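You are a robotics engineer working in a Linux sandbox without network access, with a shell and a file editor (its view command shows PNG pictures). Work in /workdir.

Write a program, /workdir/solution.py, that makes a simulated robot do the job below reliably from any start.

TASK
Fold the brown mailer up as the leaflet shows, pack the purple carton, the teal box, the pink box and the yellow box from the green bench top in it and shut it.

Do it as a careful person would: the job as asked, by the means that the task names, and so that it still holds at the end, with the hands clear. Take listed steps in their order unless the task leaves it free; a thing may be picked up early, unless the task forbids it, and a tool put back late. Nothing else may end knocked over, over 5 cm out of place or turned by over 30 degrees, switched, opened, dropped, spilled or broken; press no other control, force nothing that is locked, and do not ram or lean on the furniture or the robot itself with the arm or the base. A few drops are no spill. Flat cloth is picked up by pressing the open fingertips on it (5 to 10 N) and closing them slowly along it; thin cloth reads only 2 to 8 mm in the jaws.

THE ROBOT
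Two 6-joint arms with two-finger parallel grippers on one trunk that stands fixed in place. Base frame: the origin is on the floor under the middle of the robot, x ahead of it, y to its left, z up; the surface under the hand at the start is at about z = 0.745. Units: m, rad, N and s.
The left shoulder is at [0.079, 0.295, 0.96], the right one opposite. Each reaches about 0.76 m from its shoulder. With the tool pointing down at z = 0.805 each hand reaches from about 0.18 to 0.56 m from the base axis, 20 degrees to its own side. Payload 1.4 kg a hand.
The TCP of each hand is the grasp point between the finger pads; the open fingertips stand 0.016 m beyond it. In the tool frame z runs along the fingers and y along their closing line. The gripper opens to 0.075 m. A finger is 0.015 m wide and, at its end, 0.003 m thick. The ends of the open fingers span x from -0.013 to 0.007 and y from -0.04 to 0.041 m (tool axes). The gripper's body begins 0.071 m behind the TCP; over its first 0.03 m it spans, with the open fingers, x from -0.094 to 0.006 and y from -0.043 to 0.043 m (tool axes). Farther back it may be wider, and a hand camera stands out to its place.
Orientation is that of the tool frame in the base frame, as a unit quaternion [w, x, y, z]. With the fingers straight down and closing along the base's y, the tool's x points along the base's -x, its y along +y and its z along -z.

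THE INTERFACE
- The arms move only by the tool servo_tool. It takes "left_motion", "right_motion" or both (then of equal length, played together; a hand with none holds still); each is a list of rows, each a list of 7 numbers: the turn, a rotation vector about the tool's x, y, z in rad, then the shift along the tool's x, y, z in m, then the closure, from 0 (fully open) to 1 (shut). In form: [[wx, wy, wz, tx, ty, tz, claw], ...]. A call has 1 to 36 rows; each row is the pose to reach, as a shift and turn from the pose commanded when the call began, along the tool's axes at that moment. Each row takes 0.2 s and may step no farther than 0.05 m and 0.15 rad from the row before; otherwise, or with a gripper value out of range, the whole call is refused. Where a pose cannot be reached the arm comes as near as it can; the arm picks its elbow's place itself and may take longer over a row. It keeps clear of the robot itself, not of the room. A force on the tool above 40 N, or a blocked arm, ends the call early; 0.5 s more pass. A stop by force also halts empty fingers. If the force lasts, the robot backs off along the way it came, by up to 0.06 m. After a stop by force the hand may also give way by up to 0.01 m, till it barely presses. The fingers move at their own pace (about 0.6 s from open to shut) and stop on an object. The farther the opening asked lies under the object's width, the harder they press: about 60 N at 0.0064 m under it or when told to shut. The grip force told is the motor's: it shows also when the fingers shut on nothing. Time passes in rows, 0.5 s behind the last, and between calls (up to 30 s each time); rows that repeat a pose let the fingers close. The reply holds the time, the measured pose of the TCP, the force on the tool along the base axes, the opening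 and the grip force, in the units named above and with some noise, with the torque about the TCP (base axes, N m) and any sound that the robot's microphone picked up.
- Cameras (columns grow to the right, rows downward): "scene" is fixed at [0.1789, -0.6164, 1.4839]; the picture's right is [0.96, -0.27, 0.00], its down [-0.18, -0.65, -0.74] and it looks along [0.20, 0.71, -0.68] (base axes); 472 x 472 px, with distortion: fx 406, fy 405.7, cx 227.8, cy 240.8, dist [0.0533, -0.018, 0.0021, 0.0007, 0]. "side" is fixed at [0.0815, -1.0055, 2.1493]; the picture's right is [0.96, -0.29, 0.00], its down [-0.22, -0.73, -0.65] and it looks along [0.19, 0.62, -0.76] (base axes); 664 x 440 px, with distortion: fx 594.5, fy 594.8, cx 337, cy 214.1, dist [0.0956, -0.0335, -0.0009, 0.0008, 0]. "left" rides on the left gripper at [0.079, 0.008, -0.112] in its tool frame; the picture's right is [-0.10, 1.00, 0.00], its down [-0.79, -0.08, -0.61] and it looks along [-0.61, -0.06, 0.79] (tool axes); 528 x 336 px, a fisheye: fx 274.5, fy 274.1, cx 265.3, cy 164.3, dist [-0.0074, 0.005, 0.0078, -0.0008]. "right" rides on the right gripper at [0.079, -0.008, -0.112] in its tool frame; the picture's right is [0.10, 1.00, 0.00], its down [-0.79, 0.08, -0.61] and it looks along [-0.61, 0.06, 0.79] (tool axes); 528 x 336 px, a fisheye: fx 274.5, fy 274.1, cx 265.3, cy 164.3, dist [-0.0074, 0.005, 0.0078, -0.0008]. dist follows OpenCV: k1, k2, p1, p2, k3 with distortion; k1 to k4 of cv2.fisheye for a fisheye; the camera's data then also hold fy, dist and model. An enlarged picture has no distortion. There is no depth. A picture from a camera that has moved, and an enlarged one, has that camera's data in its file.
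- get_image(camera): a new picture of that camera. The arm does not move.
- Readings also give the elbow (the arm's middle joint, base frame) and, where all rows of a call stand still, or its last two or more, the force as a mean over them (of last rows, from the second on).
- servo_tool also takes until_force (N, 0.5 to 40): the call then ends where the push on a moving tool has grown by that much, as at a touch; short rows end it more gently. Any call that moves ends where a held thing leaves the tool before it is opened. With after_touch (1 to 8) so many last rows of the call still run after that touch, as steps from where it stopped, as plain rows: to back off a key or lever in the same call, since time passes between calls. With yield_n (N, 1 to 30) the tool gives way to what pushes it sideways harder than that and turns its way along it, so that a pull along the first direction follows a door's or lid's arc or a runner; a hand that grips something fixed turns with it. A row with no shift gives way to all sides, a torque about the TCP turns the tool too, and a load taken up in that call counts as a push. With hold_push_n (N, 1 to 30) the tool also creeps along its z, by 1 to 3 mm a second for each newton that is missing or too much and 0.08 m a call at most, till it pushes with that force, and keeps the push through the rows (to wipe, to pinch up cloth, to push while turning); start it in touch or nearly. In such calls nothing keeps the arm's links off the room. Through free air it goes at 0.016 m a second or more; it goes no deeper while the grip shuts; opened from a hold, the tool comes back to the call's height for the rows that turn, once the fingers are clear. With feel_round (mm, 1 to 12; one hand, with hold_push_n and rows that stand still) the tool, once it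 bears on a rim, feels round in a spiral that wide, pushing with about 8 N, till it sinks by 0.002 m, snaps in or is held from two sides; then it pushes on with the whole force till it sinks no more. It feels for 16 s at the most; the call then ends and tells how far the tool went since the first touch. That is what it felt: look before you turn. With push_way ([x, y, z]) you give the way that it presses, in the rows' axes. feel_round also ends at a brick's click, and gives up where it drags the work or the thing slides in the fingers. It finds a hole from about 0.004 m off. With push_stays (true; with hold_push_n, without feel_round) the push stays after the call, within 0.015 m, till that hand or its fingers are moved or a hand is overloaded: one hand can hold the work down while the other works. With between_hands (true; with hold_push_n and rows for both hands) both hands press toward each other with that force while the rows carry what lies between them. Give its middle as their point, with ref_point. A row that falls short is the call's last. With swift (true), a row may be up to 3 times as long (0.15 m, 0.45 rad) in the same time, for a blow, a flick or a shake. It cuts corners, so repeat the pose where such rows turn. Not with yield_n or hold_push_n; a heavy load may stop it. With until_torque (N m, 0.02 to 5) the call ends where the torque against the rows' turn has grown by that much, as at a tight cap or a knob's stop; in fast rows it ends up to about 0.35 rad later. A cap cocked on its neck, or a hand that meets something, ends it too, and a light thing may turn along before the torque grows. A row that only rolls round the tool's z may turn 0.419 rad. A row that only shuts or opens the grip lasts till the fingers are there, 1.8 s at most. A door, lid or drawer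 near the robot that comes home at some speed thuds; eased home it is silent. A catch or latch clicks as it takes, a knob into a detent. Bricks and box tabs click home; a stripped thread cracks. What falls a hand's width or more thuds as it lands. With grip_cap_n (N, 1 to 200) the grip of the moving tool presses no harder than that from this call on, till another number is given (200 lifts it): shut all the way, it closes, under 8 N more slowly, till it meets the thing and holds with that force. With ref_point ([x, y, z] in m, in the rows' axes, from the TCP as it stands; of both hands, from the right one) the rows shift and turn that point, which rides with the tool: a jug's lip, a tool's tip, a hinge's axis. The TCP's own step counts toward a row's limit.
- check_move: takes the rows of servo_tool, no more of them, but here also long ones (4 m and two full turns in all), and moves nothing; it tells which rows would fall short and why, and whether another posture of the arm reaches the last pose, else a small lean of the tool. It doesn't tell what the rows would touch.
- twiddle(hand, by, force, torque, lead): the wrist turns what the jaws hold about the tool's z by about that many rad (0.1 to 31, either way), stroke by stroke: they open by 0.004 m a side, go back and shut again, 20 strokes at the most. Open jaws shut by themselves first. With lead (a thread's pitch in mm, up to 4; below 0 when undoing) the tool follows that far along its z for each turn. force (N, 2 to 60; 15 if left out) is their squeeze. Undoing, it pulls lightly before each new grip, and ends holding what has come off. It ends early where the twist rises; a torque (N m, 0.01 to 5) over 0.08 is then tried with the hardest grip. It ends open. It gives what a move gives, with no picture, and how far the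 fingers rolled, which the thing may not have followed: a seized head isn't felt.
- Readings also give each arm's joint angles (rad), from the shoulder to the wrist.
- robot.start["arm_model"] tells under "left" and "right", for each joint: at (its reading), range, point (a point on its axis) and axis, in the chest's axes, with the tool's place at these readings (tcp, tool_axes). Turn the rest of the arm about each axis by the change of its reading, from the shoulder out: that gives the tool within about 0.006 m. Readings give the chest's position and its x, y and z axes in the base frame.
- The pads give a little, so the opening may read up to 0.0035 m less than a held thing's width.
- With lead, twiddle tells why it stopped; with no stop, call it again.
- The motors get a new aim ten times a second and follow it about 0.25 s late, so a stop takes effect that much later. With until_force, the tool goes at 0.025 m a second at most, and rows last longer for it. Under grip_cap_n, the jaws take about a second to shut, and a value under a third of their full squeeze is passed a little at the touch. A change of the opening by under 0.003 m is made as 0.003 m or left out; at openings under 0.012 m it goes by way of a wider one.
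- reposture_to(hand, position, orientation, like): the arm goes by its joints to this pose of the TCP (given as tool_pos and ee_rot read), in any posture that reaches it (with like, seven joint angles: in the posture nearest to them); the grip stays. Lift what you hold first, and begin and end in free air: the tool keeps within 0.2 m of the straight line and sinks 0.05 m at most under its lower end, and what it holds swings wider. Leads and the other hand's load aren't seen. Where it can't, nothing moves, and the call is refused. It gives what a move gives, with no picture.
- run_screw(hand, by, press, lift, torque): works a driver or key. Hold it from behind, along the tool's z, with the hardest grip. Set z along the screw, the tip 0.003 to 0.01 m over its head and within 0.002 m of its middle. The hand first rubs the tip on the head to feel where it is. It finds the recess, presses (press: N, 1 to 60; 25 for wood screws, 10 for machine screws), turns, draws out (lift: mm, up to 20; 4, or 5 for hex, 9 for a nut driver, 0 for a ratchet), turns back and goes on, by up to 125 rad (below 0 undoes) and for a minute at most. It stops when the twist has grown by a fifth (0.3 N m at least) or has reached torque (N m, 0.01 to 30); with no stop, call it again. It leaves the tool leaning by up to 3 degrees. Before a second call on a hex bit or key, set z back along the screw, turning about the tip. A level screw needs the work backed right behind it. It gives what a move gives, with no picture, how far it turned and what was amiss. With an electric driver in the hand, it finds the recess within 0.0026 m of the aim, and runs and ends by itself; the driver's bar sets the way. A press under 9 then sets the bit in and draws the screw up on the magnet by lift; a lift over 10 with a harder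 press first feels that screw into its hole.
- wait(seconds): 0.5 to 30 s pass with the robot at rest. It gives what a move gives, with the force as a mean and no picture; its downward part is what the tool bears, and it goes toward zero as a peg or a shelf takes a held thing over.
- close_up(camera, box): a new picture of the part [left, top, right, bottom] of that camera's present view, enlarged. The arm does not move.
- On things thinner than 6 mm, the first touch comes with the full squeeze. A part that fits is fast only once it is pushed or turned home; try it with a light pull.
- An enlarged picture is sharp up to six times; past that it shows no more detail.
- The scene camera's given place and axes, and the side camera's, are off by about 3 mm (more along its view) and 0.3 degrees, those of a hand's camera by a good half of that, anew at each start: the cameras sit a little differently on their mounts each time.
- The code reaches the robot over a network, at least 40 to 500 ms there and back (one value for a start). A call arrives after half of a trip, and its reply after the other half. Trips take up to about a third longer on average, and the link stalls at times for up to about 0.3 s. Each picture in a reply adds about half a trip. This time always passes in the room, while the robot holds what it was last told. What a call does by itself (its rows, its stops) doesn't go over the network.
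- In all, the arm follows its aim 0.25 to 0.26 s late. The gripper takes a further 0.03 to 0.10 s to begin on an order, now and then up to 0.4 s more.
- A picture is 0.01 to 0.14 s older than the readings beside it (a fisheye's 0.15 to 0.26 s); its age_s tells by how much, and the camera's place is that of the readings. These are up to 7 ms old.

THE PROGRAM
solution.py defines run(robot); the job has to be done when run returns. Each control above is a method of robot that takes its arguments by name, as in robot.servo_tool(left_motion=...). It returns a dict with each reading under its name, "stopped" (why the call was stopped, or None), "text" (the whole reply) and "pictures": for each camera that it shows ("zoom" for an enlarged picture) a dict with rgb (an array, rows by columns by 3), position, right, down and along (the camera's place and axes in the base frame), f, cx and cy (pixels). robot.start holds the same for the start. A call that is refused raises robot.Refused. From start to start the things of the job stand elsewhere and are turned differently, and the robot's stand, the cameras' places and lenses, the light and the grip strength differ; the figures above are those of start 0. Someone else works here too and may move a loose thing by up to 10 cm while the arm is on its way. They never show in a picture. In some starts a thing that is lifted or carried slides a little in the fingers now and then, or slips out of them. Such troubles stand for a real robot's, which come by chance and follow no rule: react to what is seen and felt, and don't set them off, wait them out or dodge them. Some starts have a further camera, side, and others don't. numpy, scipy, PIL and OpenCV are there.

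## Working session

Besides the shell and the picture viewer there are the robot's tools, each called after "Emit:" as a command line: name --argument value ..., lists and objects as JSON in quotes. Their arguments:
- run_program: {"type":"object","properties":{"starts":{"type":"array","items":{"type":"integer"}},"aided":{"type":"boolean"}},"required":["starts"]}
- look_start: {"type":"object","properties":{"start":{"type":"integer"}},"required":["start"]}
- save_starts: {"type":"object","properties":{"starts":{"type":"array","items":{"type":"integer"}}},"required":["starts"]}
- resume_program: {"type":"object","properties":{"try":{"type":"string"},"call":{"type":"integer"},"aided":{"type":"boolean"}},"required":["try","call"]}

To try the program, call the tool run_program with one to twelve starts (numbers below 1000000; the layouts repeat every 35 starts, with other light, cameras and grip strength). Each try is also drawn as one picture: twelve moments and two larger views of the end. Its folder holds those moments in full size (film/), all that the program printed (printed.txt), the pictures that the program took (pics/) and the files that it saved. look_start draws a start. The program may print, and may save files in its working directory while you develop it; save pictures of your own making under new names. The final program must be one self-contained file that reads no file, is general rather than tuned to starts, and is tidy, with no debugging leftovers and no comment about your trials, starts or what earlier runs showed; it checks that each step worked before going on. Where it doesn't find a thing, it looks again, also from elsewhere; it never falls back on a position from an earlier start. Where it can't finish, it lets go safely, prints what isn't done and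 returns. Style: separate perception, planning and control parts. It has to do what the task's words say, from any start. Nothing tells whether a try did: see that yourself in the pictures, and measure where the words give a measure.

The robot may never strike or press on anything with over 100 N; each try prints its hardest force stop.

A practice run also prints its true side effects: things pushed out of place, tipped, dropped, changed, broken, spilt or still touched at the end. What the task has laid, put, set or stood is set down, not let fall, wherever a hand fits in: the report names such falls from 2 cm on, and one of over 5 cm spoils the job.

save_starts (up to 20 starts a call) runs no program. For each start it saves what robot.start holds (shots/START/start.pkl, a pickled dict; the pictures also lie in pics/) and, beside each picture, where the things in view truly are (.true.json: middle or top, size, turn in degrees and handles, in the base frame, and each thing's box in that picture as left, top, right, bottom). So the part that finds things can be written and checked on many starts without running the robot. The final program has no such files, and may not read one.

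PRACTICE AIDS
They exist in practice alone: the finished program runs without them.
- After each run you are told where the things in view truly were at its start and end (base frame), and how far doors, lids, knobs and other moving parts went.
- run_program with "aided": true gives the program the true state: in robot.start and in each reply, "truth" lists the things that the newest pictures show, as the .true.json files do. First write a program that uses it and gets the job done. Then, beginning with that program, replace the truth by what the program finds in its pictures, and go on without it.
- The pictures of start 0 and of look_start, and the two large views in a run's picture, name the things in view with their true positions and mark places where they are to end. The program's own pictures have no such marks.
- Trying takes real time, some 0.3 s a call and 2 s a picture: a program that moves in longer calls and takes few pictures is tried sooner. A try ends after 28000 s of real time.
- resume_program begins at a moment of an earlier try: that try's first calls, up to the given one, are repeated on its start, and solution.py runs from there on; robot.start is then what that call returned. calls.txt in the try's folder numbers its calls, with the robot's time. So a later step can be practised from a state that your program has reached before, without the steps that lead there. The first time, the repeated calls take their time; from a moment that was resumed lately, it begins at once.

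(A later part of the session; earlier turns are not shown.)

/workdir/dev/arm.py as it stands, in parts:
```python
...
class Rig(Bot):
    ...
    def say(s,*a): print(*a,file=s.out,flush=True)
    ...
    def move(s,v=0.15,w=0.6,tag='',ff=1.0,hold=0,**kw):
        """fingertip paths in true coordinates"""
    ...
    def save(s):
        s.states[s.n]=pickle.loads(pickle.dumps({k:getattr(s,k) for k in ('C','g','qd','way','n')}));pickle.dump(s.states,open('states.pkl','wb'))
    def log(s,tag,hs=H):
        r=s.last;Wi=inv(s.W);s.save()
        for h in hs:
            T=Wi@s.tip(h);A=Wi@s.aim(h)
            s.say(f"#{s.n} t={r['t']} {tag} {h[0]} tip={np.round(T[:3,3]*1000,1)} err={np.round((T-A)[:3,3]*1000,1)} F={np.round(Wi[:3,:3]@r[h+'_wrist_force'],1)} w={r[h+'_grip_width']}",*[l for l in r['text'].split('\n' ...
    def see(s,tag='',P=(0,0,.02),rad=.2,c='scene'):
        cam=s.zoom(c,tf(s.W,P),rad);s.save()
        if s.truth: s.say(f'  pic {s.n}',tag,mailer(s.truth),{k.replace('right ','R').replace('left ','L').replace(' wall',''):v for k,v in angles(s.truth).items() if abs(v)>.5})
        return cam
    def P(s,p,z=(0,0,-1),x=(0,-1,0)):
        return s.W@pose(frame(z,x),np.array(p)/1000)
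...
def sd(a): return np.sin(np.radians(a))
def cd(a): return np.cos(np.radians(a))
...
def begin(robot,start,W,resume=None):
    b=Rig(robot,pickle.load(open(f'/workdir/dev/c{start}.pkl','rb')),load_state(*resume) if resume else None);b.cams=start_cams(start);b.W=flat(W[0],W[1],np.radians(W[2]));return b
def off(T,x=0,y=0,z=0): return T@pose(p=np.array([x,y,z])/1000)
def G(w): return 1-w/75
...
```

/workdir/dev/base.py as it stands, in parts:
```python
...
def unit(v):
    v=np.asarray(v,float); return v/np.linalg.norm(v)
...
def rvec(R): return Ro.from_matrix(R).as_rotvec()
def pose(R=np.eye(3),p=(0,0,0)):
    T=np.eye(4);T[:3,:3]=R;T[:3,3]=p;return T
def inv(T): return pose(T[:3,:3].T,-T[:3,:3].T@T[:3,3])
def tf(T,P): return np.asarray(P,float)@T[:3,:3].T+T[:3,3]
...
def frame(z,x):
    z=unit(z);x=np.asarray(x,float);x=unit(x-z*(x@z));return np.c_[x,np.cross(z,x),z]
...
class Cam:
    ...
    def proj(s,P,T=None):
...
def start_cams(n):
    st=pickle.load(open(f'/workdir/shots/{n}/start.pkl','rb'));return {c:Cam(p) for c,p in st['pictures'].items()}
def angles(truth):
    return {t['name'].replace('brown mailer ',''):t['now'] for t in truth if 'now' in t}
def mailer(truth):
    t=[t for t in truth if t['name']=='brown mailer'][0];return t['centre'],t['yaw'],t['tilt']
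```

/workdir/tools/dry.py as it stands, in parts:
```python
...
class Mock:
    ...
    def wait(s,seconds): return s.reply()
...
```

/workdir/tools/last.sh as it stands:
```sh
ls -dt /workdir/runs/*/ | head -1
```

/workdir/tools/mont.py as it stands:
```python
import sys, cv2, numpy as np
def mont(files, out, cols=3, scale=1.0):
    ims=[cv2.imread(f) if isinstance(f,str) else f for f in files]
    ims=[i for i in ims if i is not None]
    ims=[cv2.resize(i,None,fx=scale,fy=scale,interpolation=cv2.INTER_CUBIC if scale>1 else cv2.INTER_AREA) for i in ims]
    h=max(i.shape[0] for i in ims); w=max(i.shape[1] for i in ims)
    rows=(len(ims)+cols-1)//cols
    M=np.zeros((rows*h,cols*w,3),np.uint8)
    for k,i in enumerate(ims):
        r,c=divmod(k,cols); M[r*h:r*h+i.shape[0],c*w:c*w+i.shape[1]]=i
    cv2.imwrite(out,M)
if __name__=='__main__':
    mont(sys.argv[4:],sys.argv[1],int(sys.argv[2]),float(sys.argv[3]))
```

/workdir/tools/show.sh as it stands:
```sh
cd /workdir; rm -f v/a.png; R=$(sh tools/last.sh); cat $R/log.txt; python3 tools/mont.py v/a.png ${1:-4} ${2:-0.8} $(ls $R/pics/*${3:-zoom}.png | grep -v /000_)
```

View /workdir/v/a.png

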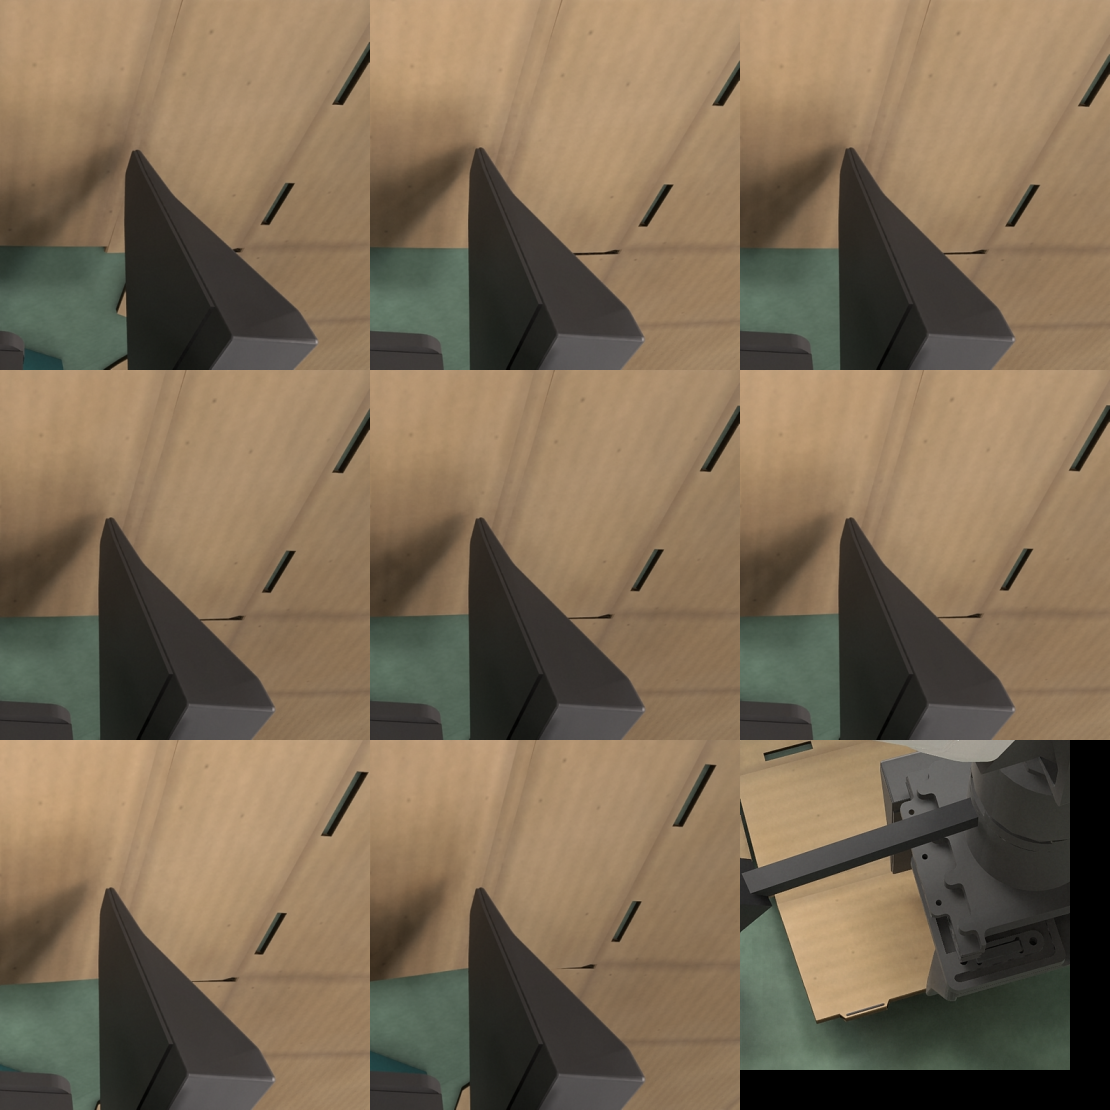

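```bash
cd /workdir; cat > solution.py <<'E'
import sys; sys.path.insert(0,'/workdir/dev')
from arm import *
RESUME=('014_start24',49)
def run(robot):
    b=begin(robot,24,(.458,-.006,-87),RESUME)
    xr=(0,-1,0)
    def F(x,z,w,a=6):
        zr=(-sd(a),0,-cd(a));sg=np.sign((frame(zr,xr)[:,1])[0]);return (off(b.P([x,5,z],zr,xr),y=-sg*w/2),G(w))
    S=lambda t: b.see(t,P=(.17,0,0.06),rad=.14)
    b.move(right=F(221,40,55,15),v=.02);S(40)
    b.move(right=F(216,55,55,30),v=.02);S(55)
    b.move(right=F(205,65,55,45),v=.02);S(65)
    R=lambda t,r=125,a=45: F(98+r*cd(t),r*sd(t),55,a)
    b.move(right=R(40,120),v=.03);S('40deg')
    b.move(right=R(55,120),v=.03);S('55deg')
    b.move(right=[R(40,120),R(25,120),R(15,125)],v=.05);S('rel')
    b.move(right=[R(40,115),R(55,110,35),R(70,110,20),R(90,110,10)],v=.05);S('90deg')
    b.move(right=[R(70,110,20),R(55,110,35),R(40,115)],v=.05);S('rel')
    robot.wait(seconds=20);b.n+=1;S('later')
E
python3 tools/dry.py 24
```

```text
#64 t=18.8  r tip=[166.6   4.9  93.2] err=[-0.  -0.1 -0.1] F=[0. 0. 0.] w=0.05499999999999999
```

Emit:
resume_program --try "014_start24" --call 49 --aided true

```text
start 24: the program ran to its end; ended at 123 s after 18 calls; force stops 0; side effects: post box is still touched; picture: runs/015_start24/film.png
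truly, at the start (base frame, m): brown mailer middle [0.458, -0.006, 0.746], turned -87.0 degrees; purple carton middle [0.341, -0.218, 0.759], turned -82.0 degrees; brown mailer inside top [0.462, -0.006, 0.748], turned -87.0 degrees; teal box middle [0.63, -0.205, 0.753], turned -29.0 degrees; pink box middle [0.526, 0.39, 0.753], turned -1.0 degrees; yellow box middle [0.625, 0.235, 0.753], turned 108.0 degrees; brown mailer right front ear middle [0.373, -0.132, 0.746], turned to -0.0 degrees (shut 90.0, open 0.0); brown mailer front wall middle [0.366, -0.011, 0.746], turned to 0.0 degrees (shut 90.0, open 0.0); brown mailer right outer wall middle [0.465, -0.139, 0.746], turned to -0.0 degrees (shut 90.0, open 0.0); brown mailer right wall top middle [0.467, -0.176, 0.746], turned to 0.0 degrees (shut 90.0, open 0.0); brown mailer left front ear middle [0.36, 0.11, 0.746], turned to -0.0 degrees (shut 90.0, open 0.0); brown mailer right inner wall middle [0.469, -0.213, 0.746], turned to 0.0 degrees (shut 90.0, open 0.0); brown mailer left outer wall middle [0.451, 0.126, 0.746], turned to -0.0 degrees (shut 90.0, open 0.0); brown mailer right back ear middle [0.556, -0.123, 0.746], turned to 0.0 degrees (shut 90.0, open 0.0); brown mailer back wall middle [0.551, -0.001, 0.746], turned to -0.0 degrees (shut 90.0, open 0.0); brown mailer left inner wall middle [0.447, 0.2, 0.746], turned to 0.0 degrees (shut 90.0, open 0.0)
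truly, at the end (base frame, m): brown mailer middle [0.459, -0.007, 0.746], turned -87.0 degrees; purple carton middle [0.341, -0.218, 0.759], turned -82.0 degrees; brown mailer inside top [0.463, -0.007, 0.748], turned -87.0 degrees; teal box middle [0.63, -0.205, 0.753], turned -29.0 degrees; pink box middle [0.526, 0.39, 0.753], turned -1.0 degrees; yellow box middle [0.625, 0.235, 0.753], turned 108.0 degrees; brown mailer left outer wall middle [0.452, 0.125, 0.747], turned to 0.0 degrees (shut 90.0, open 0.0); brown mailer left back ear middle [0.544, 0.119, 0.747], turned to 0.0 degrees (shut 90.0, open 0.0); brown mailer left wall top middle [0.45, 0.163, 0.747], turned to -0.0 degrees (shut 90.0, open 0.0); brown mailer right wall top middle [0.468, -0.177, 0.747], turned to 0.4 degrees (shut 90.0, open 0.0); brown mailer right inner wall middle [0.47, -0.213, 0.747], turned to 0.5 degrees (shut 90.0, open 0.0); brown mailer left front ear middle [0.361, 0.109, 0.747], turned to 0.0 degrees (shut 90.0, open 0.0); brown mailer back wall middle [0.552, -0.002, 0.746], turned to 0.0 degrees (shut 90.0, open 0.0); brown mailer right outer wall middle [0.466, -0.139, 0.746], turned to -0.0 degrees (shut 90.0, open 0.0); brown mailer front wall middle [0.366, -0.012, 0.747], turned to 0.0 degrees (shut 90.0, open 0.0); brown mailer left inner wall middle [0.448, 0.199, 0.747], turned to -0.0 degrees (shut 90.0, open 0.0)
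truly, parts that move: brown mailer right front ear turns from 90 (shut) to 0 (open) degrees: -0 at the start, -0 to -0 on the way, -0 at the end; brown mailer front wall turns from 90 (shut) to 0 (open) degrees: 0 at the start, 0 to 0 on the way, 0 at the end; brown mailer right outer wall turns from 90 (shut) to 0 (open) degrees: -0 at the start, -0 to 5.6 on the way, -0 at the end; brown mailer right wall top turns from 90 (shut) to 0 (open) degrees: 0 at the start, 0 to 4.2 on the way, 0.4 at the end; brown mailer left front ear turns from 90 (shut) to 0 (open) degrees: -0 at the start, -0 to -0 on the way, 0 at the end; brown mailer right inner wall turns from 90 (shut) to 0 (open) degrees: 0 at the start, 0 to 3.8 on the way, 0.5 at the end; brown mailer left outer wall turns from 90 (shut) to 0 (open) degrees: -0 at the start, -0 to -0 on the way, 0 at the end; brown mailer right back ear turns from 90 (shut) to 0 (open) degrees: 0 at the start, 0 to 0 on the way, -0 at the end
```

```bash
cd /workdir; sh tools/show.sh 3 0.8
```

```text
#50 t=75.9  r tip=[194.8   0.4  42.7] err=[ 0.4 -4.6 -4.5] F=[-0.7  6.8 -2.4] w=0.055
  pic 51 40 ([0.458, -0.006, 0.746], -87.0, 0) {'Rinner': 0.6}
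#52 t=78.9  r tip=[192.8   5.   68.2] err=[ 0.6 -0.  -0.6] F=[-1.1 -8.3  0.5] w=0.055
  pic 53 55 ([0.458, -0.007, 0.746], -87.0, 0) {'Rinner': 0.6}
#54 t=81.6  r tip=[187.5   6.8  85.1] err=[1.9 1.8 0.6] F=[-2.3 -6.2 -0.2] w=0.055
  pic 55 65 ([0.458, -0.007, 0.746], -87.0, 0) {}
#56 t=84.1  r tip=[170.1   5.7  94. ] err=[-0.4  0.7 -2.6] F=[ 3.9  7.7 -1.7] w=0.055
  pic 57 40deg ([0.458, -0.007, 0.746], -87.0, 0) {}
#58 t=87.1  r tip=[144.5   7.  114.9] err=[-2.9  2.  -2.8] F=[ 0.6  2.8 -2.8] w=0.055
  pic 59 55deg ([0.458, -0.007, 0.746], -87.0, 0) {}
#60 t=91.0  r tip=[199.9   7.3  53.3] err=[0.7 2.3 1.5] F=[-3.2 -8.2  2.2] w=0.055
  pic 61 rel ([0.458, -0.007, 0.746], -87.0, 0) {}
#62 t=96.0  r tip=[ 66.7   4.1 113.7] err=[-4.3 -0.9 -1.1] F=[  4.9 -10.   -1.8] w=0.055
  pic 63 90deg ([0.458, -0.007, 0.746], -87.0, 0) {}
#64 t=100.1  r tip=[168.2   4.   92. ] err=[ 1.5 -1.  -1.3] F=[-2.3 -6.   1. ] w=0.055
  pic 65 rel ([0.458, -0.007, 0.746], -87.0, 0) {}
  pic 67 later ([0.459, -0.007, 0.746], -87.0, 0) {}
```

View /workdir/v/a.png

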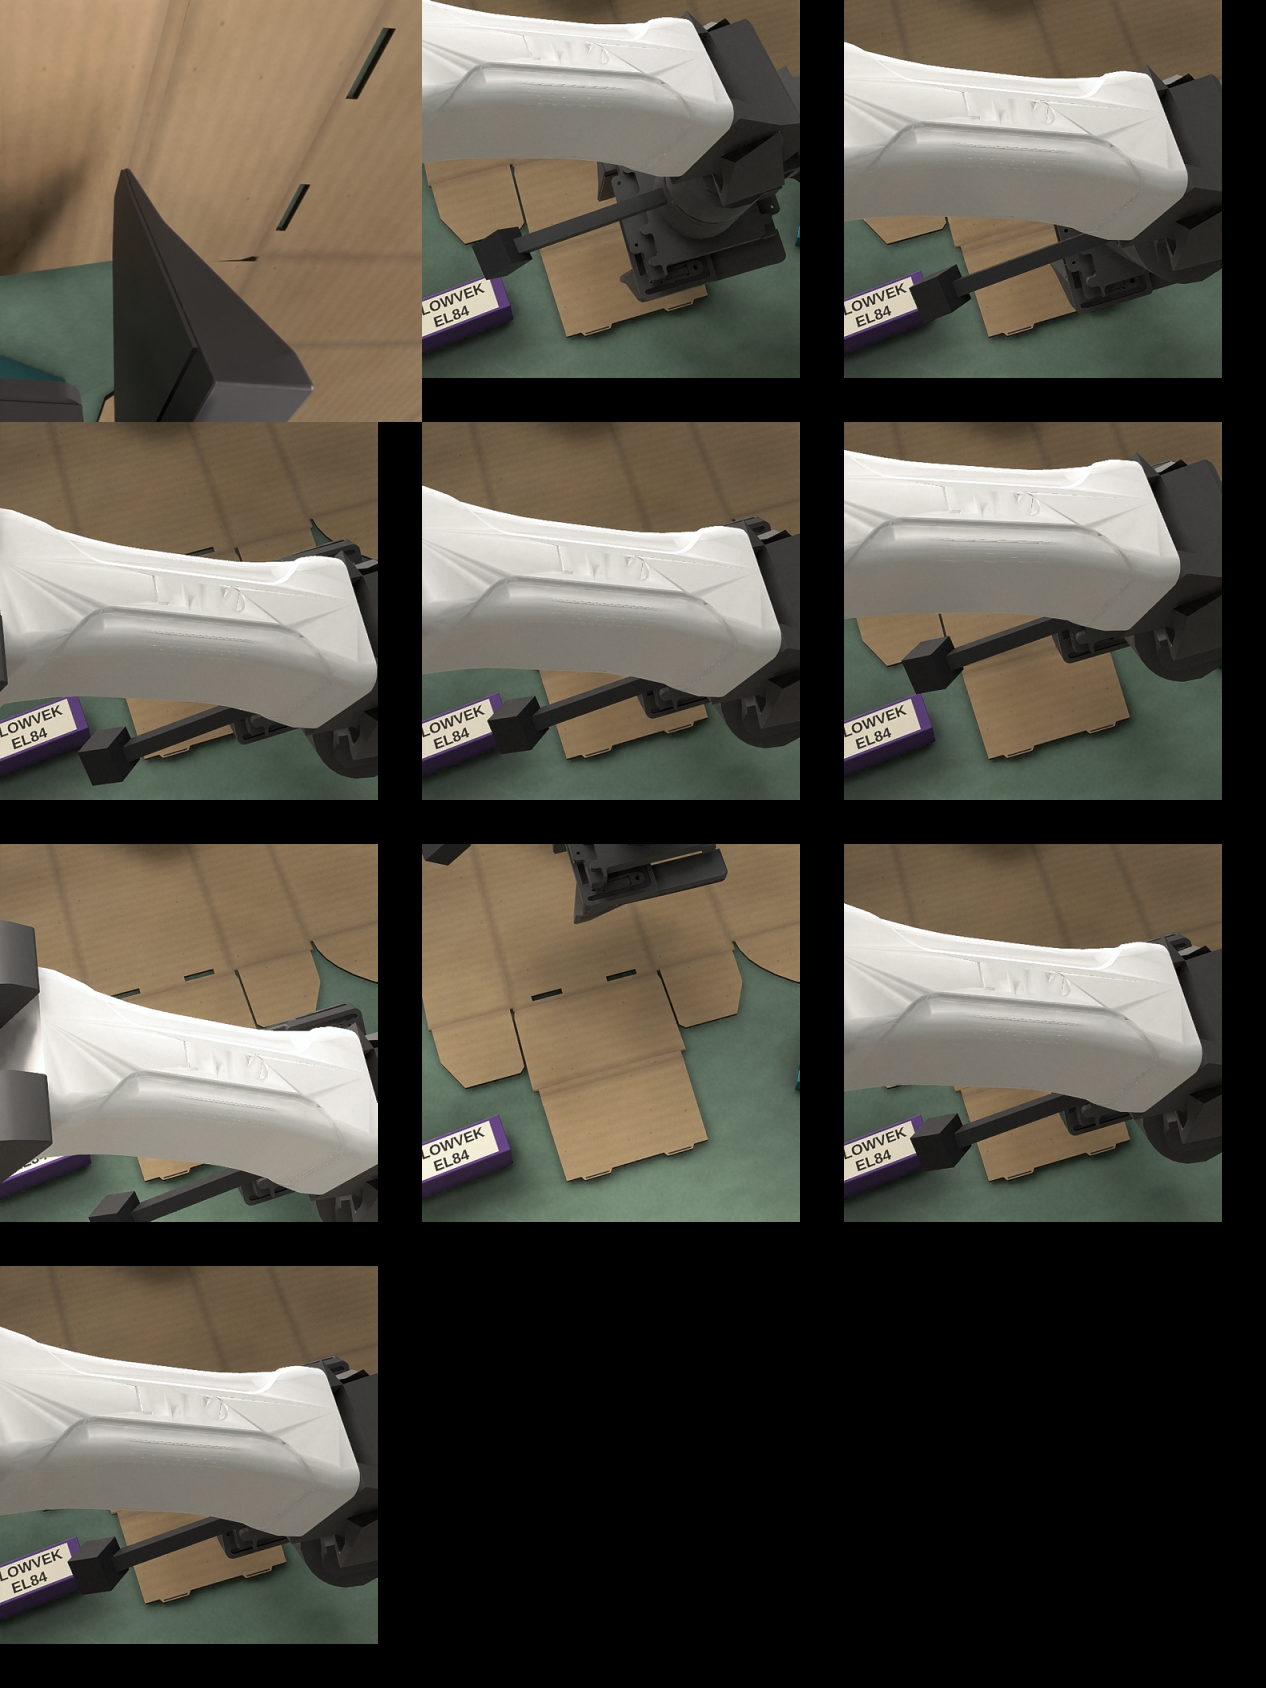

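```bash
cd /workdir; python3 - <<'E'
s=open('dev/arm.py').read()
s=s.replace("""and not l.startswith('stops so far')])
""","""and not l.startswith('stops so far')])
        if r.get('truth'): s.say('     ',brief(r['truth']))
""")
s+='''
def brief(t):
    c,y,tl=mailer(t) if any(x['name']=='brown mailer' for x in t) else ('','','')
    return f"{c} {y} {tl} "+' '.join(f"{k.replace('right ','R').replace('left ','L').replace(' wall','').replace(' ','_')}={v}" for k,v in sorted(angles(t).items()) if abs(v)>.5)
'''
open('dev/arm.py','w').write(s)
E
cat > solution.py <<'E'
import sys; sys.path.insert(0,'/workdir/dev')
from arm import *
RESUME=('014_start24',36)
def run(robot):
    b=begin(robot,24,(.458,-.006,-87),RESUME)
    xr=(0,-1,0)
    def F(x,z,w,a=6):
        zr=(-sd(a),0,-cd(a));sg=np.sign((frame(zr,xr)[:,1])[0]);return (off(b.P([x,5,z],zr,xr),y=-sg*w/2),G(w))
    S=lambda t: b.see(t,P=(.17,0,0.06),rad=.14)
    b.move(right=F(218,-2,55),v=.02)
    for x,z in ((215,10),(212,25),(205,40),(195,55),(180,70),(160,85),(140,95)):
        b.move(right=F(x,z,55),v=.02);S((x,z))
    b.move(right=[F(200,95,55),F(250,60,55)],v=.05);S('rel')
    robot.wait(seconds=20);b.n+=1;S('later')
E
python3 tools/dry.py 24
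```

```text
#52 t=17.3  r tip=[222.6   5.   62.8] err=[-0.  -0.  -0.1] F=[0. 0. 0.] w=0.05499999999999999
```

Emit:
resume_program --try "014_start24" --call 36 --aided true

```text
start 24: the program ran to its end; ended at 106 s after 19 calls; force stops 0; side effects: post box is still touched; picture: runs/016_start24/film.png
truly, at the start (base frame, m): brown mailer middle [0.458, -0.006, 0.746], turned -87.0 degrees; purple carton middle [0.341, -0.218, 0.759], turned -82.0 degrees; brown mailer inside top [0.462, -0.006, 0.748], turned -87.0 degrees; teal box middle [0.63, -0.205, 0.753], turned -29.0 degrees; pink box middle [0.526, 0.39, 0.753], turned -1.0 degrees; yellow box middle [0.625, 0.235, 0.753], turned 108.0 degrees; brown mailer right front ear middle [0.373, -0.132, 0.746], turned to -0.0 degrees (shut 90.0, open 0.0); brown mailer front wall middle [0.366, -0.011, 0.746], turned to 0.0 degrees (shut 90.0, open 0.0); brown mailer right outer wall middle [0.465, -0.139, 0.746], turned to -0.0 degrees (shut 90.0, open 0.0); brown mailer right wall top middle [0.467, -0.176, 0.746], turned to 0.0 degrees (shut 90.0, open 0.0); brown mailer left front ear middle [0.36, 0.11, 0.746], turned to -0.0 degrees (shut 90.0, open 0.0); brown mailer right inner wall middle [0.469, -0.213, 0.746], turned to 0.0 degrees (shut 90.0, open 0.0); brown mailer left outer wall middle [0.451, 0.126, 0.746], turned to -0.0 degrees (shut 90.0, open 0.0); brown mailer right back ear middle [0.556, -0.123, 0.746], turned to 0.0 degrees (shut 90.0, open 0.0); brown mailer back wall middle [0.551, -0.001, 0.746], turned to -0.0 degrees (shut 90.0, open 0.0); brown mailer left inner wall middle [0.447, 0.2, 0.746], turned to 0.0 degrees (shut 90.0, open 0.0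)
truly, at the end (base frame, m): brown mailer middle [0.459, -0.007, 0.746], turned -87.0 degrees; purple carton middle [0.341, -0.218, 0.759], turned -82.0 degrees; brown mailer inside top [0.463, -0.007, 0.748], turned -87.0 degrees; teal box middle [0.63, -0.205, 0.753], turned -29.0 degrees; pink box middle [0.526, 0.39, 0.753], turned -1.0 degrees; yellow box middle [0.625, 0.235, 0.753], turned 108.0 degrees; brown mailer left outer wall middle [0.451, 0.125, 0.746], turned to 0.0 degrees (shut 90.0, open 0.0); brown mailer right inner wall middle [0.47, -0.212, 0.755], turned to -1.4 degrees (shut 90.0, open 0.0); brown mailer right wall top middle [0.468, -0.176, 0.747], turned to 14.0 degrees (shut 90.0, open 0.0); brown mailer left back ear middle [0.544, 0.119, 0.747], turned to 0.0 degrees (shut 90.0, open 0.0); brown mailer left wall top middle [0.449, 0.163, 0.747], turned to -0.0 degrees (shut 90.0, open 0.0); brown mailer left front ear middle [0.361, 0.109, 0.747], turned to 0.0 degrees (shut 90.0, open 0.0); brown mailer back wall middle [0.552, -0.002, 0.746], turned to 0.0 degrees (shut 90.0, open 0.0); brown mailer right outer wall middle [0.466, -0.139, 0.746], turned to -0.0 degrees (shut 90.0, open 0.0); brown mailer front wall middle [0.366, -0.012, 0.747], turned to 0.0 degrees (shut 90.0, open 0.0); brown mailer left inner wall middle [0.447, 0.2, 0.747], turned to -0.0 degrees (shut 90.0, open 0.0)
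truly, parts that move: brown mailer right front ear turns from 90 (shut) to 0 (open) degrees: -0 at the start, -0 to -0 on the way, -0 at the end; brown mailer front wall turns from 90 (shut) to 0 (open) degrees: 0 at the start, 0 to 0 on the way, 0 at the end; brown mailer right outer wall turns from 90 (shut) to 0 (open) degrees: -0 at the start, -0 to 5.7 on the way, -0 at the end; brown mailer right wall top turns from 90 (shut) to 0 (open) degrees: 0 at the start, 0 to 28.3 on the way, 14 at the end; brown mailer left front ear turns from 90 (shut) to 0 (open) degrees: -0 at the start, -0 to -0 on the way, 0 at the end; brown mailer right inner wall turns from 90 (shut) to 0 (open) degrees: 0 at the start, -1.5 to 14.9 on the way, -1.4 at the end; brown mailer left outer wall turns from 90 (shut) to 0 (open) degrees: -0 at the start, -0 to -0 on the way, 0 at the end; brown mailer right back ear turns from 90 (shut) to 0 (open) degrees: 0 at the start, 0 to 0 on the way, -0 at the end
```

```bash
cd /workdir; sh tools/show.sh 5 0.5
```

```text
#37 t=60.9  r tip=[208.1   5.5  -0.4] err=[17.4  0.5 -1.2] F=[ 6.4 -9.9  0.8] w=0.0554
      [0.458, -0.006, 0.746] -87.0 0 
#38 t=62.7  r tip=[208.1   5.7   8.1] err=[20.4  0.7 -4.8] F=[ 5.2 -0.5 -4.7] w=0.0554
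      [0.458, -0.006, 0.746] -87.0 0 Rinner=1.1 Router=2.1 Rwall_top=1.3
  pic 39 (215, 10) ([0.458, -0.006, 0.746], -87.0, 0) {'Rinner': 1.2, 'Rwall top': 1.4, 'Router': 2.1}
#40 t=65.1  r tip=[204.9   6.2  25. ] err=[20.3  1.2 -2.9] F=[ 4.4  0.6 -2.5] w=0.0554
      [0.458, -0.006, 0.746] -87.0 0 Rinner=6.3 Router=4.0 Rwall_top=6.7
  pic 41 (212, 25) ([0.458, -0.006, 0.746], -87.0, 0) {'Rinner': 6.4, 'Rwall top': 6.7, 'Router': 4.2}
#42 t=68.0  r tip=[199.2   6.   40.1] err=[21.5  1.  -2.8] F=[ 5.2 -0.6 -3. ] w=0.0554
      [0.458, -0.006, 0.746] -87.0 0 Rinner=11.5 Router=5.6 Rwall_top=12.0
  pic 43 (205, 40) ([0.458, -0.006, 0.746], -87.0, 0) {'Rinner': 11.6, 'Rwall top': 12.0, 'Router': 5.7}
#44 t=70.7  r tip=[186.    6.5  58. ] err=[18.3  1.5  0.1] F=[ 3.5  1.  -1.4] w=0.0552
      [0.458, -0.006, 0.746] -87.0 0 Rinner=14.9 Router=5.5 Rwall_top=27.3
  pic 45 (195, 55) ([0.458, -0.006, 0.746], -87.0, 0) {'Rinner': 14.9, 'Rwall top': 28.3, 'Router': 5.1}
#46 t=73.5  r tip=[150.5   3.7  73. ] err=[-2.2 -1.3  0.2] F=[ 0.9 -1.5 -3.9] w=0.055
      [0.458, -0.006, 0.746] -87.0 0 Rinner=-1.5 Rwall_top=14.0
  pic 47 (180, 70) ([0.458, -0.006, 0.746], -87.0, 0) {'Rwall top': 14.0, 'Rinner': -1.5}
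#48 t=76.5  r tip=[131.2   4.1  89.6] err=[-1.4 -0.9  1.8] F=[  3.2 -10.2  -0.2] w=0.055
      [0.458, -0.006, 0.746] -87.0 0 Rinner=-1.5 Rwall_top=14.0
  pic 49 (160, 85) ([0.458, -0.006, 0.746], -87.0, 0) {'Rwall top': 14.0, 'Rinner': -1.5}
#50 t=79.7  r tip=[110.7   2.7  99.2] err=[-2.  -2.3  1.4] F=[  5.  -10.5  -2. ] w=0.055
      [0.458, -0.007, 0.746] -87.0 0 Rinner=-1.5 Rwall_top=14.0
  pic 51 (140, 95) ([0.458, -0.007, 0.746], -87.0, 0) {'Rwall top': 14.0, 'Rinner': -1.5}
#52 t=83.9  r tip=[221.4   7.6  64.1] err=[-1.2  2.6  1.2] F=[-0.4 -0.6  2. ] w=0.055
      [0.459, -0.007, 0.746] -87.0 0 Rinner=-1.5 Rwall_top=14.0
  pic 53 rel ([0.459, -0.007, 0.746], -87.0, 0) {'Rinner': -1.5, 'Rwall top': 14.0}
  pic 55 later ([0.459, -0.007, 0.746], -87.0, 0) {'Rinner': -1.4, 'Rwall top': 14.0}
```

```bash
cd /workdir; cat > tools/tops.py <<'E'
import sys; sys.path.insert(0,'/workdir/dev')
from model import *
import glob
def top(n,res=.0045):
    cams=start_cams(n);X,Y=np.meshgrid(np.arange(1.0,-.05,-res),np.arange(.7,-.7,-res),indexing='ij');P=np.c_[X.ravel(),Y.ravel(),np.full(X.size,.745)]
    ims=[]
    for c,cam in cams.items():
        u=cam.proj(P).reshape(*X.shape,2).astype(np.float32);im=cv2.remap(cam.rgb,u[...,0],u[...,1],cv2.INTER_LINEAR).astype(np.float32)
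        dep=tf(inv(cam.T),P)[:,2].reshape(X.shape);im[dep<.03]=0
        sat=(im.max(2)-im.min(2))/(im.max(2)+30)+(im.max(2)>0)*.01;ims.append((sat*(1 if c in('scene','side') else .8),im))
    k=np.argmax([s for s,_ in ims],0);out=np.choose(k[...,None],[i for _,i in ims]).astype(np.uint8)[:,:,::-1].copy()
    px=lambda x,y:(int((.7-y)/res),int((1.0-x)/res))
    cv2.circle(out,px(0,0),int(.18/res),(0,0,255),1);cv2.circle(out,px(0,0),int(.56/res),(0,0,255),1);cv2.putText(out,str(n),(3,16),0,.6,(0,255,255),2)
    return out
L=[top(n) for n in range(35)]
cv2.imwrite('v/a.png',np.vstack([np.hstack(L[i:i+5]) for i in range(0,35,5)]))
E
python3 tools/tops.py
```

```text
(no output)
```

View /workdir/v/a.png

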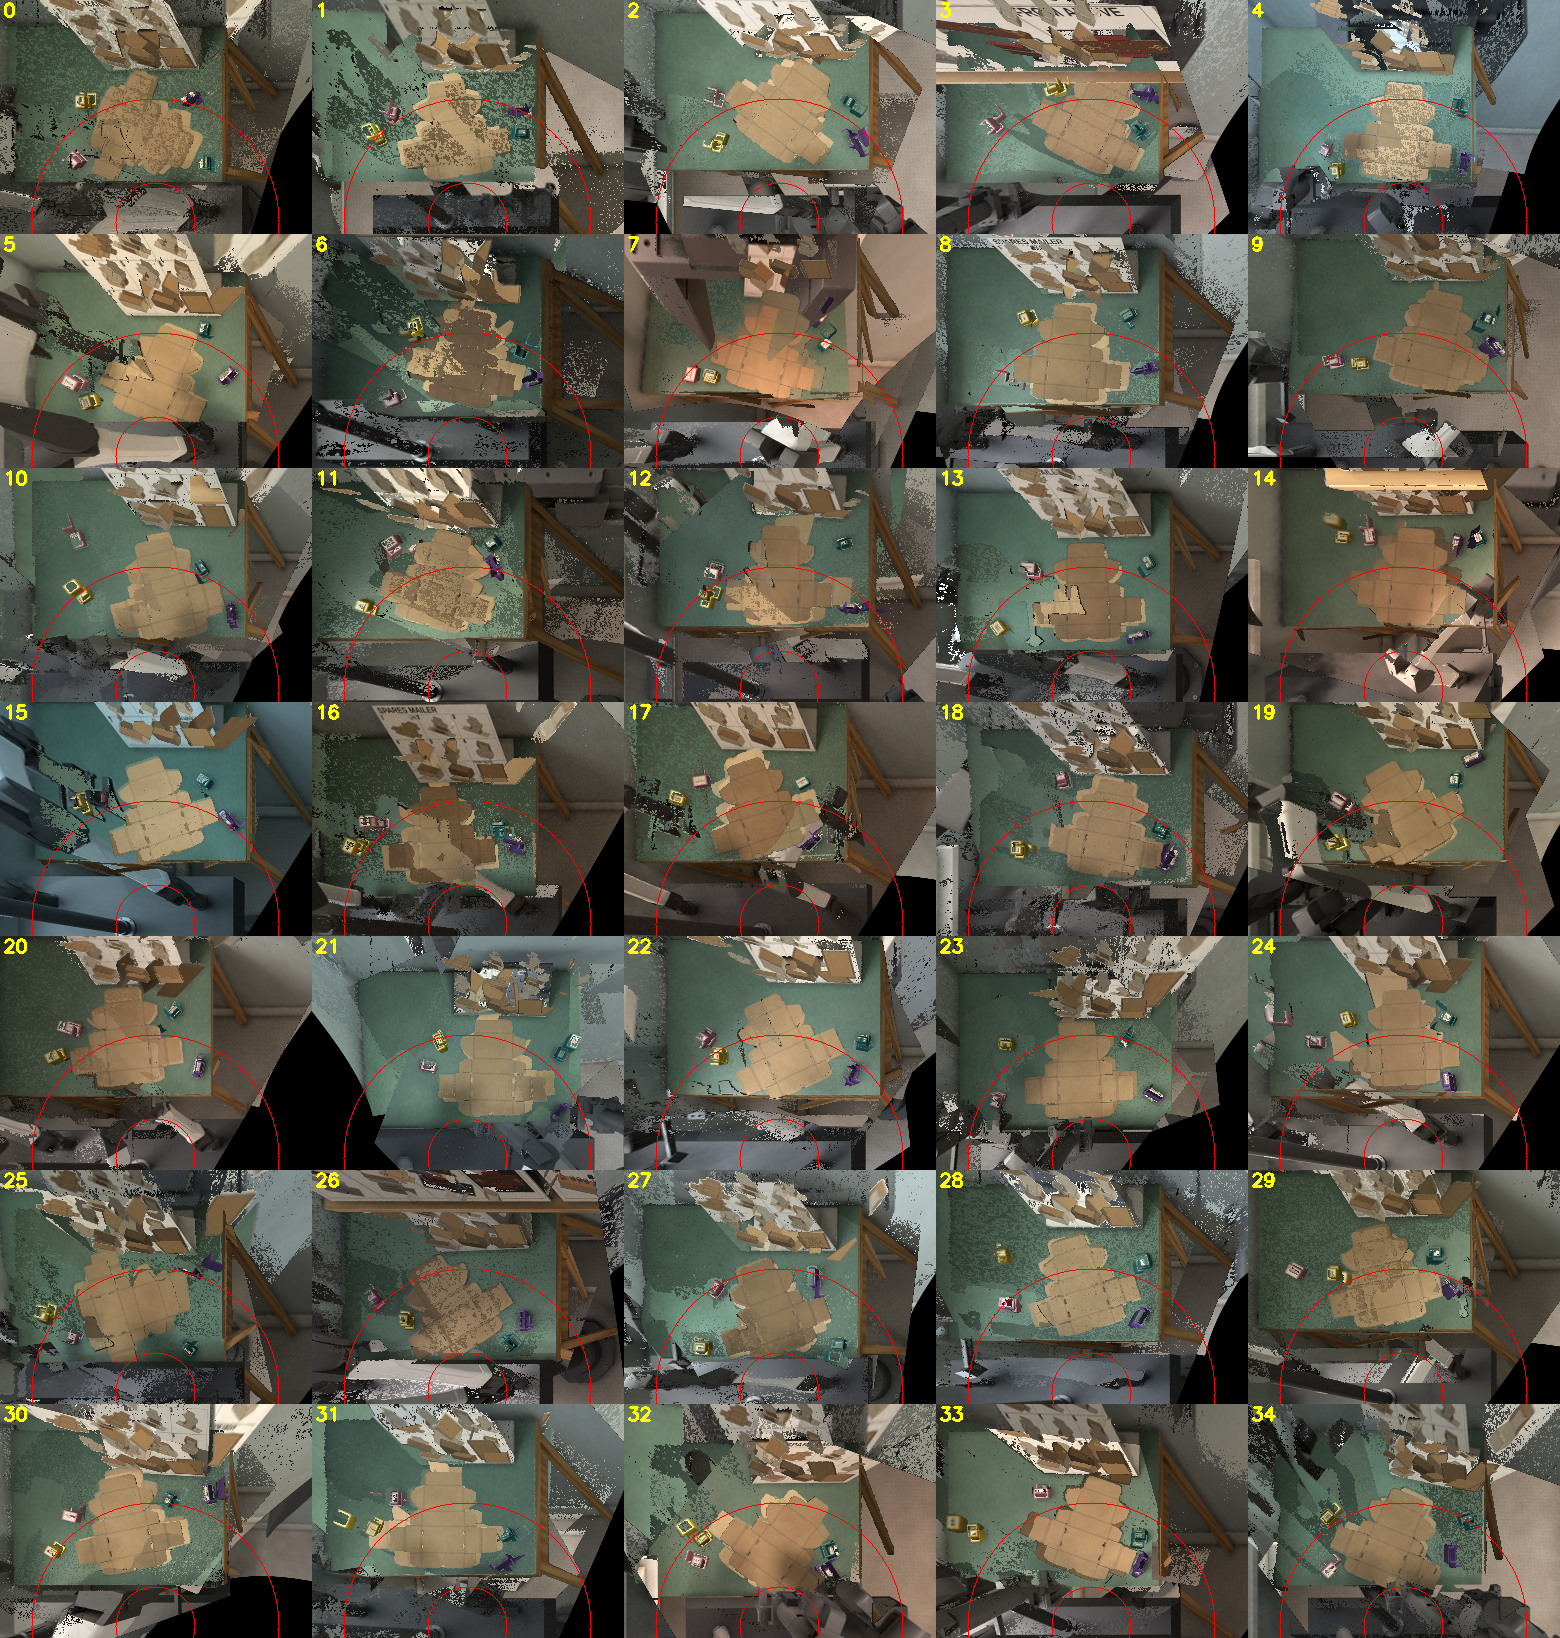

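```bash
cd /workdir; head -c 1200 runs/016_start24/calls.txt; echo; tail -3 runs/016_start24/calls.txt | cut -c1-400; ls runs/016_start24 runs/011_start24; ls runs/016_start24/film; cat runs/016_start24/pics/*zoom.json | head -c 700
```

```text
1 3.2 s servo_tool
2 3.7 s get_image
3 4.3 s get_image
4 8.2 s servo_tool
5 8.7 s get_image
6 9.3 s get_image
7 11.6 s servo_tool
8 12.0 s get_image
9 12.7 s get_image
10 15.9 s servo_tool
11 16.3 s get_image
12 17.0 s get_image
13 20.0 s servo_tool
14 20.5 s get_image
15 21.2 s get_image
16 23.9 s servo_tool
17 24.3 s get_image
18 25.0 s get_image
19 29.3 s servo_tool
20 29.8 s get_image
21 30.4 s get_image
22 33.8 s servo_tool
23 34.2 s get_image
24 34.9 s get_image
25 39.6 s servo_tool
26 41.6 s servo_tool
27 43.0 s servo_tool
28 44.4 s servo_tool
29 45.8 s servo_tool
30 47.1 s servo_tool
31 48.5 s servo_tool
32 49.8 s servo_tool
33 55.2 s servo_tool
34 56.8 s servo_tool
35 57.2 s close_up
36 59.0 s servo_tool
37 60.9 s servo_tool
38 62.7 s servo_tool
39 63.1 s close_up
40 65.1 s servo_tool
41 65.8 s close_up
42 68.0 s servo_tool
43 68.5 s close_up
44 70.7 s servo_tool
45 71.0 s close_up
46 73.5 s servo_tool
47 73.9 s close_up
48 76.5 s servo_tool
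49 77.1 s close_up
50 79.7 s servo_tool
51 80.1 s close_up
52 83.9 s servo_tool
53 84.3 s close_up
54 105.5 s wait
55 106.0 s close_up

53 84.3 s close_up
54 105.5 s wait
55 106.0 s close_up
runs/011_start24:
cal.pkl
caldata.pkl
calls.txt
film
film.png
log.txt
pics
printed.txt
solution.py
states.pkl

runs/016_start24:
calls.txt
film
film.png
log.txt
pics
printed.txt
solution.py
states.pkl
00_47s.png
01_55s.png
02_55s.png
03_61s.png
04_68s.png
05_68s.png
06_73s.png
07_73s.png
08_80s.png
09_105s.png
10_105s.png
11_106s.png
{"position": [0.3908, -0.517, 1.5377], "right": [0.9734, -0.2293, 0.0], "down": [-0.1787, -0.7584, -0.6268], "along": [0.1437, 0.6101, -0.7792], "f": 1370.2, "cx": 243.5, "cy": -86.3, "age_s": 0.014}{"position": [0.3908, -0.517, 1.5377], "right": [0.9734, -0.2293, 0.0], "down": [-0.1787, -0.7584, -0.6268], "along": [0.1437, 0.6101, -0.7792], "f": 1370.2, "cx": 243.5, "cy": -86.3, "age_s": 0.023}{"position": [0.3908, -0.517, 1.5377], "right": [0.9734, -0.2293, 0.0], "down": [-0.1787, -0.7584, -0.6268], "along": [0.1437, 0.6101, -0.7792], "f": 1370.2, "cx": 243.5, "cy": -86.3, "age_s": 0.035}{"position": [0.3908, -0.517, 1.5377], "right": [0.9734, -0.2293, 0.0], "down": [-0.1787, -0.7584, -0.6
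```

```bash
cd /workdir; python3 - <<'E'
s=open('dev/arm.py').read()
s=s.replace("""        r=s.last;Wi=inv(s.W);s.save()
""","""        r=s.last;Wi=inv(s.W);s.save()
        s.raw=getattr(s,'raw',[]);s.raw+=[(h,s.q(h),s.kin[h].ik(s.C[h],s.q(h))[0],np.r_[r[h+'_wrist_force'],r.get(h+'_wrist_torque',[0,0,0])]) for h in H];pickle.dump(s.raw,open('raw.pkl','wb'))
""")
s=s.replace("""F={np.round(Wi""","""dR={np.round(np.degrees(rvec(T[:3,:3]@A[:3,:3].T)),1)} F={np.round(Wi""")
s+='''
def about(T,p,axis,deg):
    R=rot(unit(axis)*np.radians(deg));p=np.asarray(p,float);return pose(R,p-R@p)@T
'''
open('dev/arm.py','w').write(s)
E
cat > solution.py <<'E'
import sys; sys.path.insert(0,'/workdir/dev')
from arm import *
RESUME=('011_start24',31)
def run(robot):
    b=begin(robot,24,(.458,-.006,-87),RESUME)
    b.move(left=[b.P([-70,10,60],(sd(20),0,-cd(20)),(-1,-1,0)),b.P([-230,-20,150])],right=(b.P([65,-130,30],(0,sd(20),-cd(20)),(1,0,0)),0))
    def F(t,press,w=75,z=0,y=-54):
        a=2.3-t;T=b.P([30,y,2.8+z-press],(0,sd(a),-cd(a)),(1,0,0));sg=np.sign((inv(b.W)@T)[1,1])
        return off(T,y=-sg*w/2)
    b.move(right=[(F(0,0,z=25),0),F(0,0,z=5)],v=.06,hold=1)
    b.move(right=F(0,20),v=.03,hold=1)
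    S=lambda t: b.see(t,P=(.03,-.09,0.02),rad=.08)
    S('press')
    b.move(right=(F(0,20,68),G(60)),hold=4,grip_cap_n=12)
    S('pinch')
    for t in (5,10,20,30,40):
        b.move(right=(F(t,20,68),G(60)),v=.02,w=.15);S(t)
    b.move(right=(F(40,20,75),0),hold=2)
    b.move(right=F(40,0,75,z=40));S('rel')
E
python3 tools/dry.py 24
```

```text
!! reach  right 0.0855 [ 0.67  1.38  0.54  1.54  1.23 -1.06]
!! reach  right 0.0788 [ 0.67  1.46  0.38  1.54  1.23 -1.06]
!! reach  right 0.1315 [ 0.67  1.27  0.51  1.54  1.22 -1.06]
#49 t=20.1  r tip=[  1.1 -43.9  51. ] err=[-3.4  4.3 -2.2] dR=[1.1 0.8 0. ] F=[0. 0. 0.] w=0.075
```

Emit:
resume_program --try "011_start24" --call 31 --aided true

```text
start 24: the program ran to its end; ended at 77 s after 19 calls; force stops 3, the hardest at 40 N; side effects: post box is still touched; picture: runs/017_start24/film.png
truly, at the start (base frame, m): brown mailer middle [0.458, -0.006, 0.746], turned -87.0 degrees; purple carton middle [0.341, -0.218, 0.759], turned -82.0 degrees; brown mailer inside top [0.462, -0.006, 0.748], turned -87.0 degrees; teal box middle [0.63, -0.205, 0.753], turned -29.0 degrees; pink box middle [0.526, 0.39, 0.753], turned -1.0 degrees; yellow box middle [0.625, 0.235, 0.753], turned 108.0 degrees; brown mailer right front ear middle [0.373, -0.132, 0.746], turned to -0.0 degrees (shut 90.0, open 0.0); brown mailer front wall middle [0.366, -0.011, 0.746], turned to 0.0 degrees (shut 90.0, open 0.0); brown mailer right outer wall middle [0.465, -0.139, 0.746], turned to -0.0 degrees (shut 90.0, open 0.0); brown mailer right wall top middle [0.467, -0.176, 0.746], turned to 0.0 degrees (shut 90.0, open 0.0); brown mailer left front ear middle [0.36, 0.11, 0.746], turned to -0.0 degrees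 (shut 90.0, open 0.0); brown mailer right inner wall middle [0.469, -0.213, 0.746], turned to 0.0 degrees (shut 90.0, open 0.0); brown mailer left outer wall middle [0.451, 0.126, 0.746], turned to -0.0 degrees (shut 90.0, open 0.0); brown mailer right back ear middle [0.556, -0.123, 0.746], turned to 0.0 degrees (shut 90.0, open 0.0); brown mailer back wall middle [0.551, -0.001, 0.746], turned to -0.0 degrees (shut 90.0, open 0.0); brown mailer left inner wall middle [0.447, 0.2, 0.746], turned to 0.0 degrees (shut 90.0, open 0.0)
truly, at the end (base frame, m): brown mailer middle [0.506, 0.026, 0.746], turned -90.0 degrees; purple carton middle [0.341, -0.218, 0.759], turned -82.0 degrees; brown mailer inside top [0.51, 0.026, 0.748], turned -90.0 degrees; teal box middle [0.63, -0.205, 0.753], turned -29.0 degrees; pink box middle [0.526, 0.39, 0.753], turned -1.0 degrees; yellow box middle [0.625, 0.235, 0.753], turned 108.0 degrees; brown mailer front wall middle [0.414, 0.026, 0.747], turned to 1.1 degrees (shut 90.0, open 0.0); brown mailer right front ear middle [0.415, -0.095, 0.747], turned to 0.6 degrees (shut 90.0, open 0.0); brown mailer right outer wall middle [0.506, -0.106, 0.747], turned to 0.2 degrees (shut 90.0, open 0.0); brown mailer left front ear middle [0.415, 0.148, 0.747], turned to 0.7 degrees (shut 90.0, open 0.0); brown mailer back wall middle [0.6, 0.026, 0.746], turned to -0.0 degrees (shut 90.0, open 0.0); brown mailer left outer wall middle [0.507, 0.159, 0.747], turned to 0.2 degrees (shut 90.0, open 0.0); brown mailer right wall top middle [0.506, -0.144, 0.747], turned to -0.1 degrees (shut 90.0, open 0.0); brown mailer right back ear middle [0.598, -0.095, 0.747], turned to 0.5 degrees (shut 90.0, open 0.0); brown mailer left inner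 wall middle [0.507, 0.233, 0.747], turned to -0.2 degrees (shut 90.0, open 0.0); brown mailer left wall top middle [0.507, 0.196, 0.747], turned to -0.1 degrees (shut 90.0, open 0.0)
truly, parts that move: brown mailer right front ear turns from 90 (shut) to 0 (open) degrees: -0 at the start, -0 to 0.6 on the way, 0.6 at the end; brown mailer front wall turns from 90 (shut) to 0 (open) degrees: 0 at the start, 0 to 9 on the way, 1.1 at the end; brown mailer right outer wall turns from 90 (shut) to 0 (open) degrees: -0 at the start, -0 to 0.5 on the way, 0.2 at the end; brown mailer right wall top turns from 90 (shut) to 0 (open) degrees: 0 at the start, -0.1 to 0 on the way, -0.1 at the end; brown mailer left front ear turns from 90 (shut) to 0 (open) degrees: -0 at the start, -0 to 0.7 on the way, 0.7 at the end; brown mailer right inner wall turns from 90 (shut) to 0 (open) degrees: 0 at the start, 0 to 0 on the way, -0 at the end; brown mailer left outer wall turns from 90 (shut) to 0 (open) degrees: -0 at the start, -0 to 0.5 on the way, 0.2 at the end; brown mailer right back ear turns from 90 (shut) to 0 (open) degrees: 0 at the start, 0 to 0.5 on the way, 0.5 at the end
```

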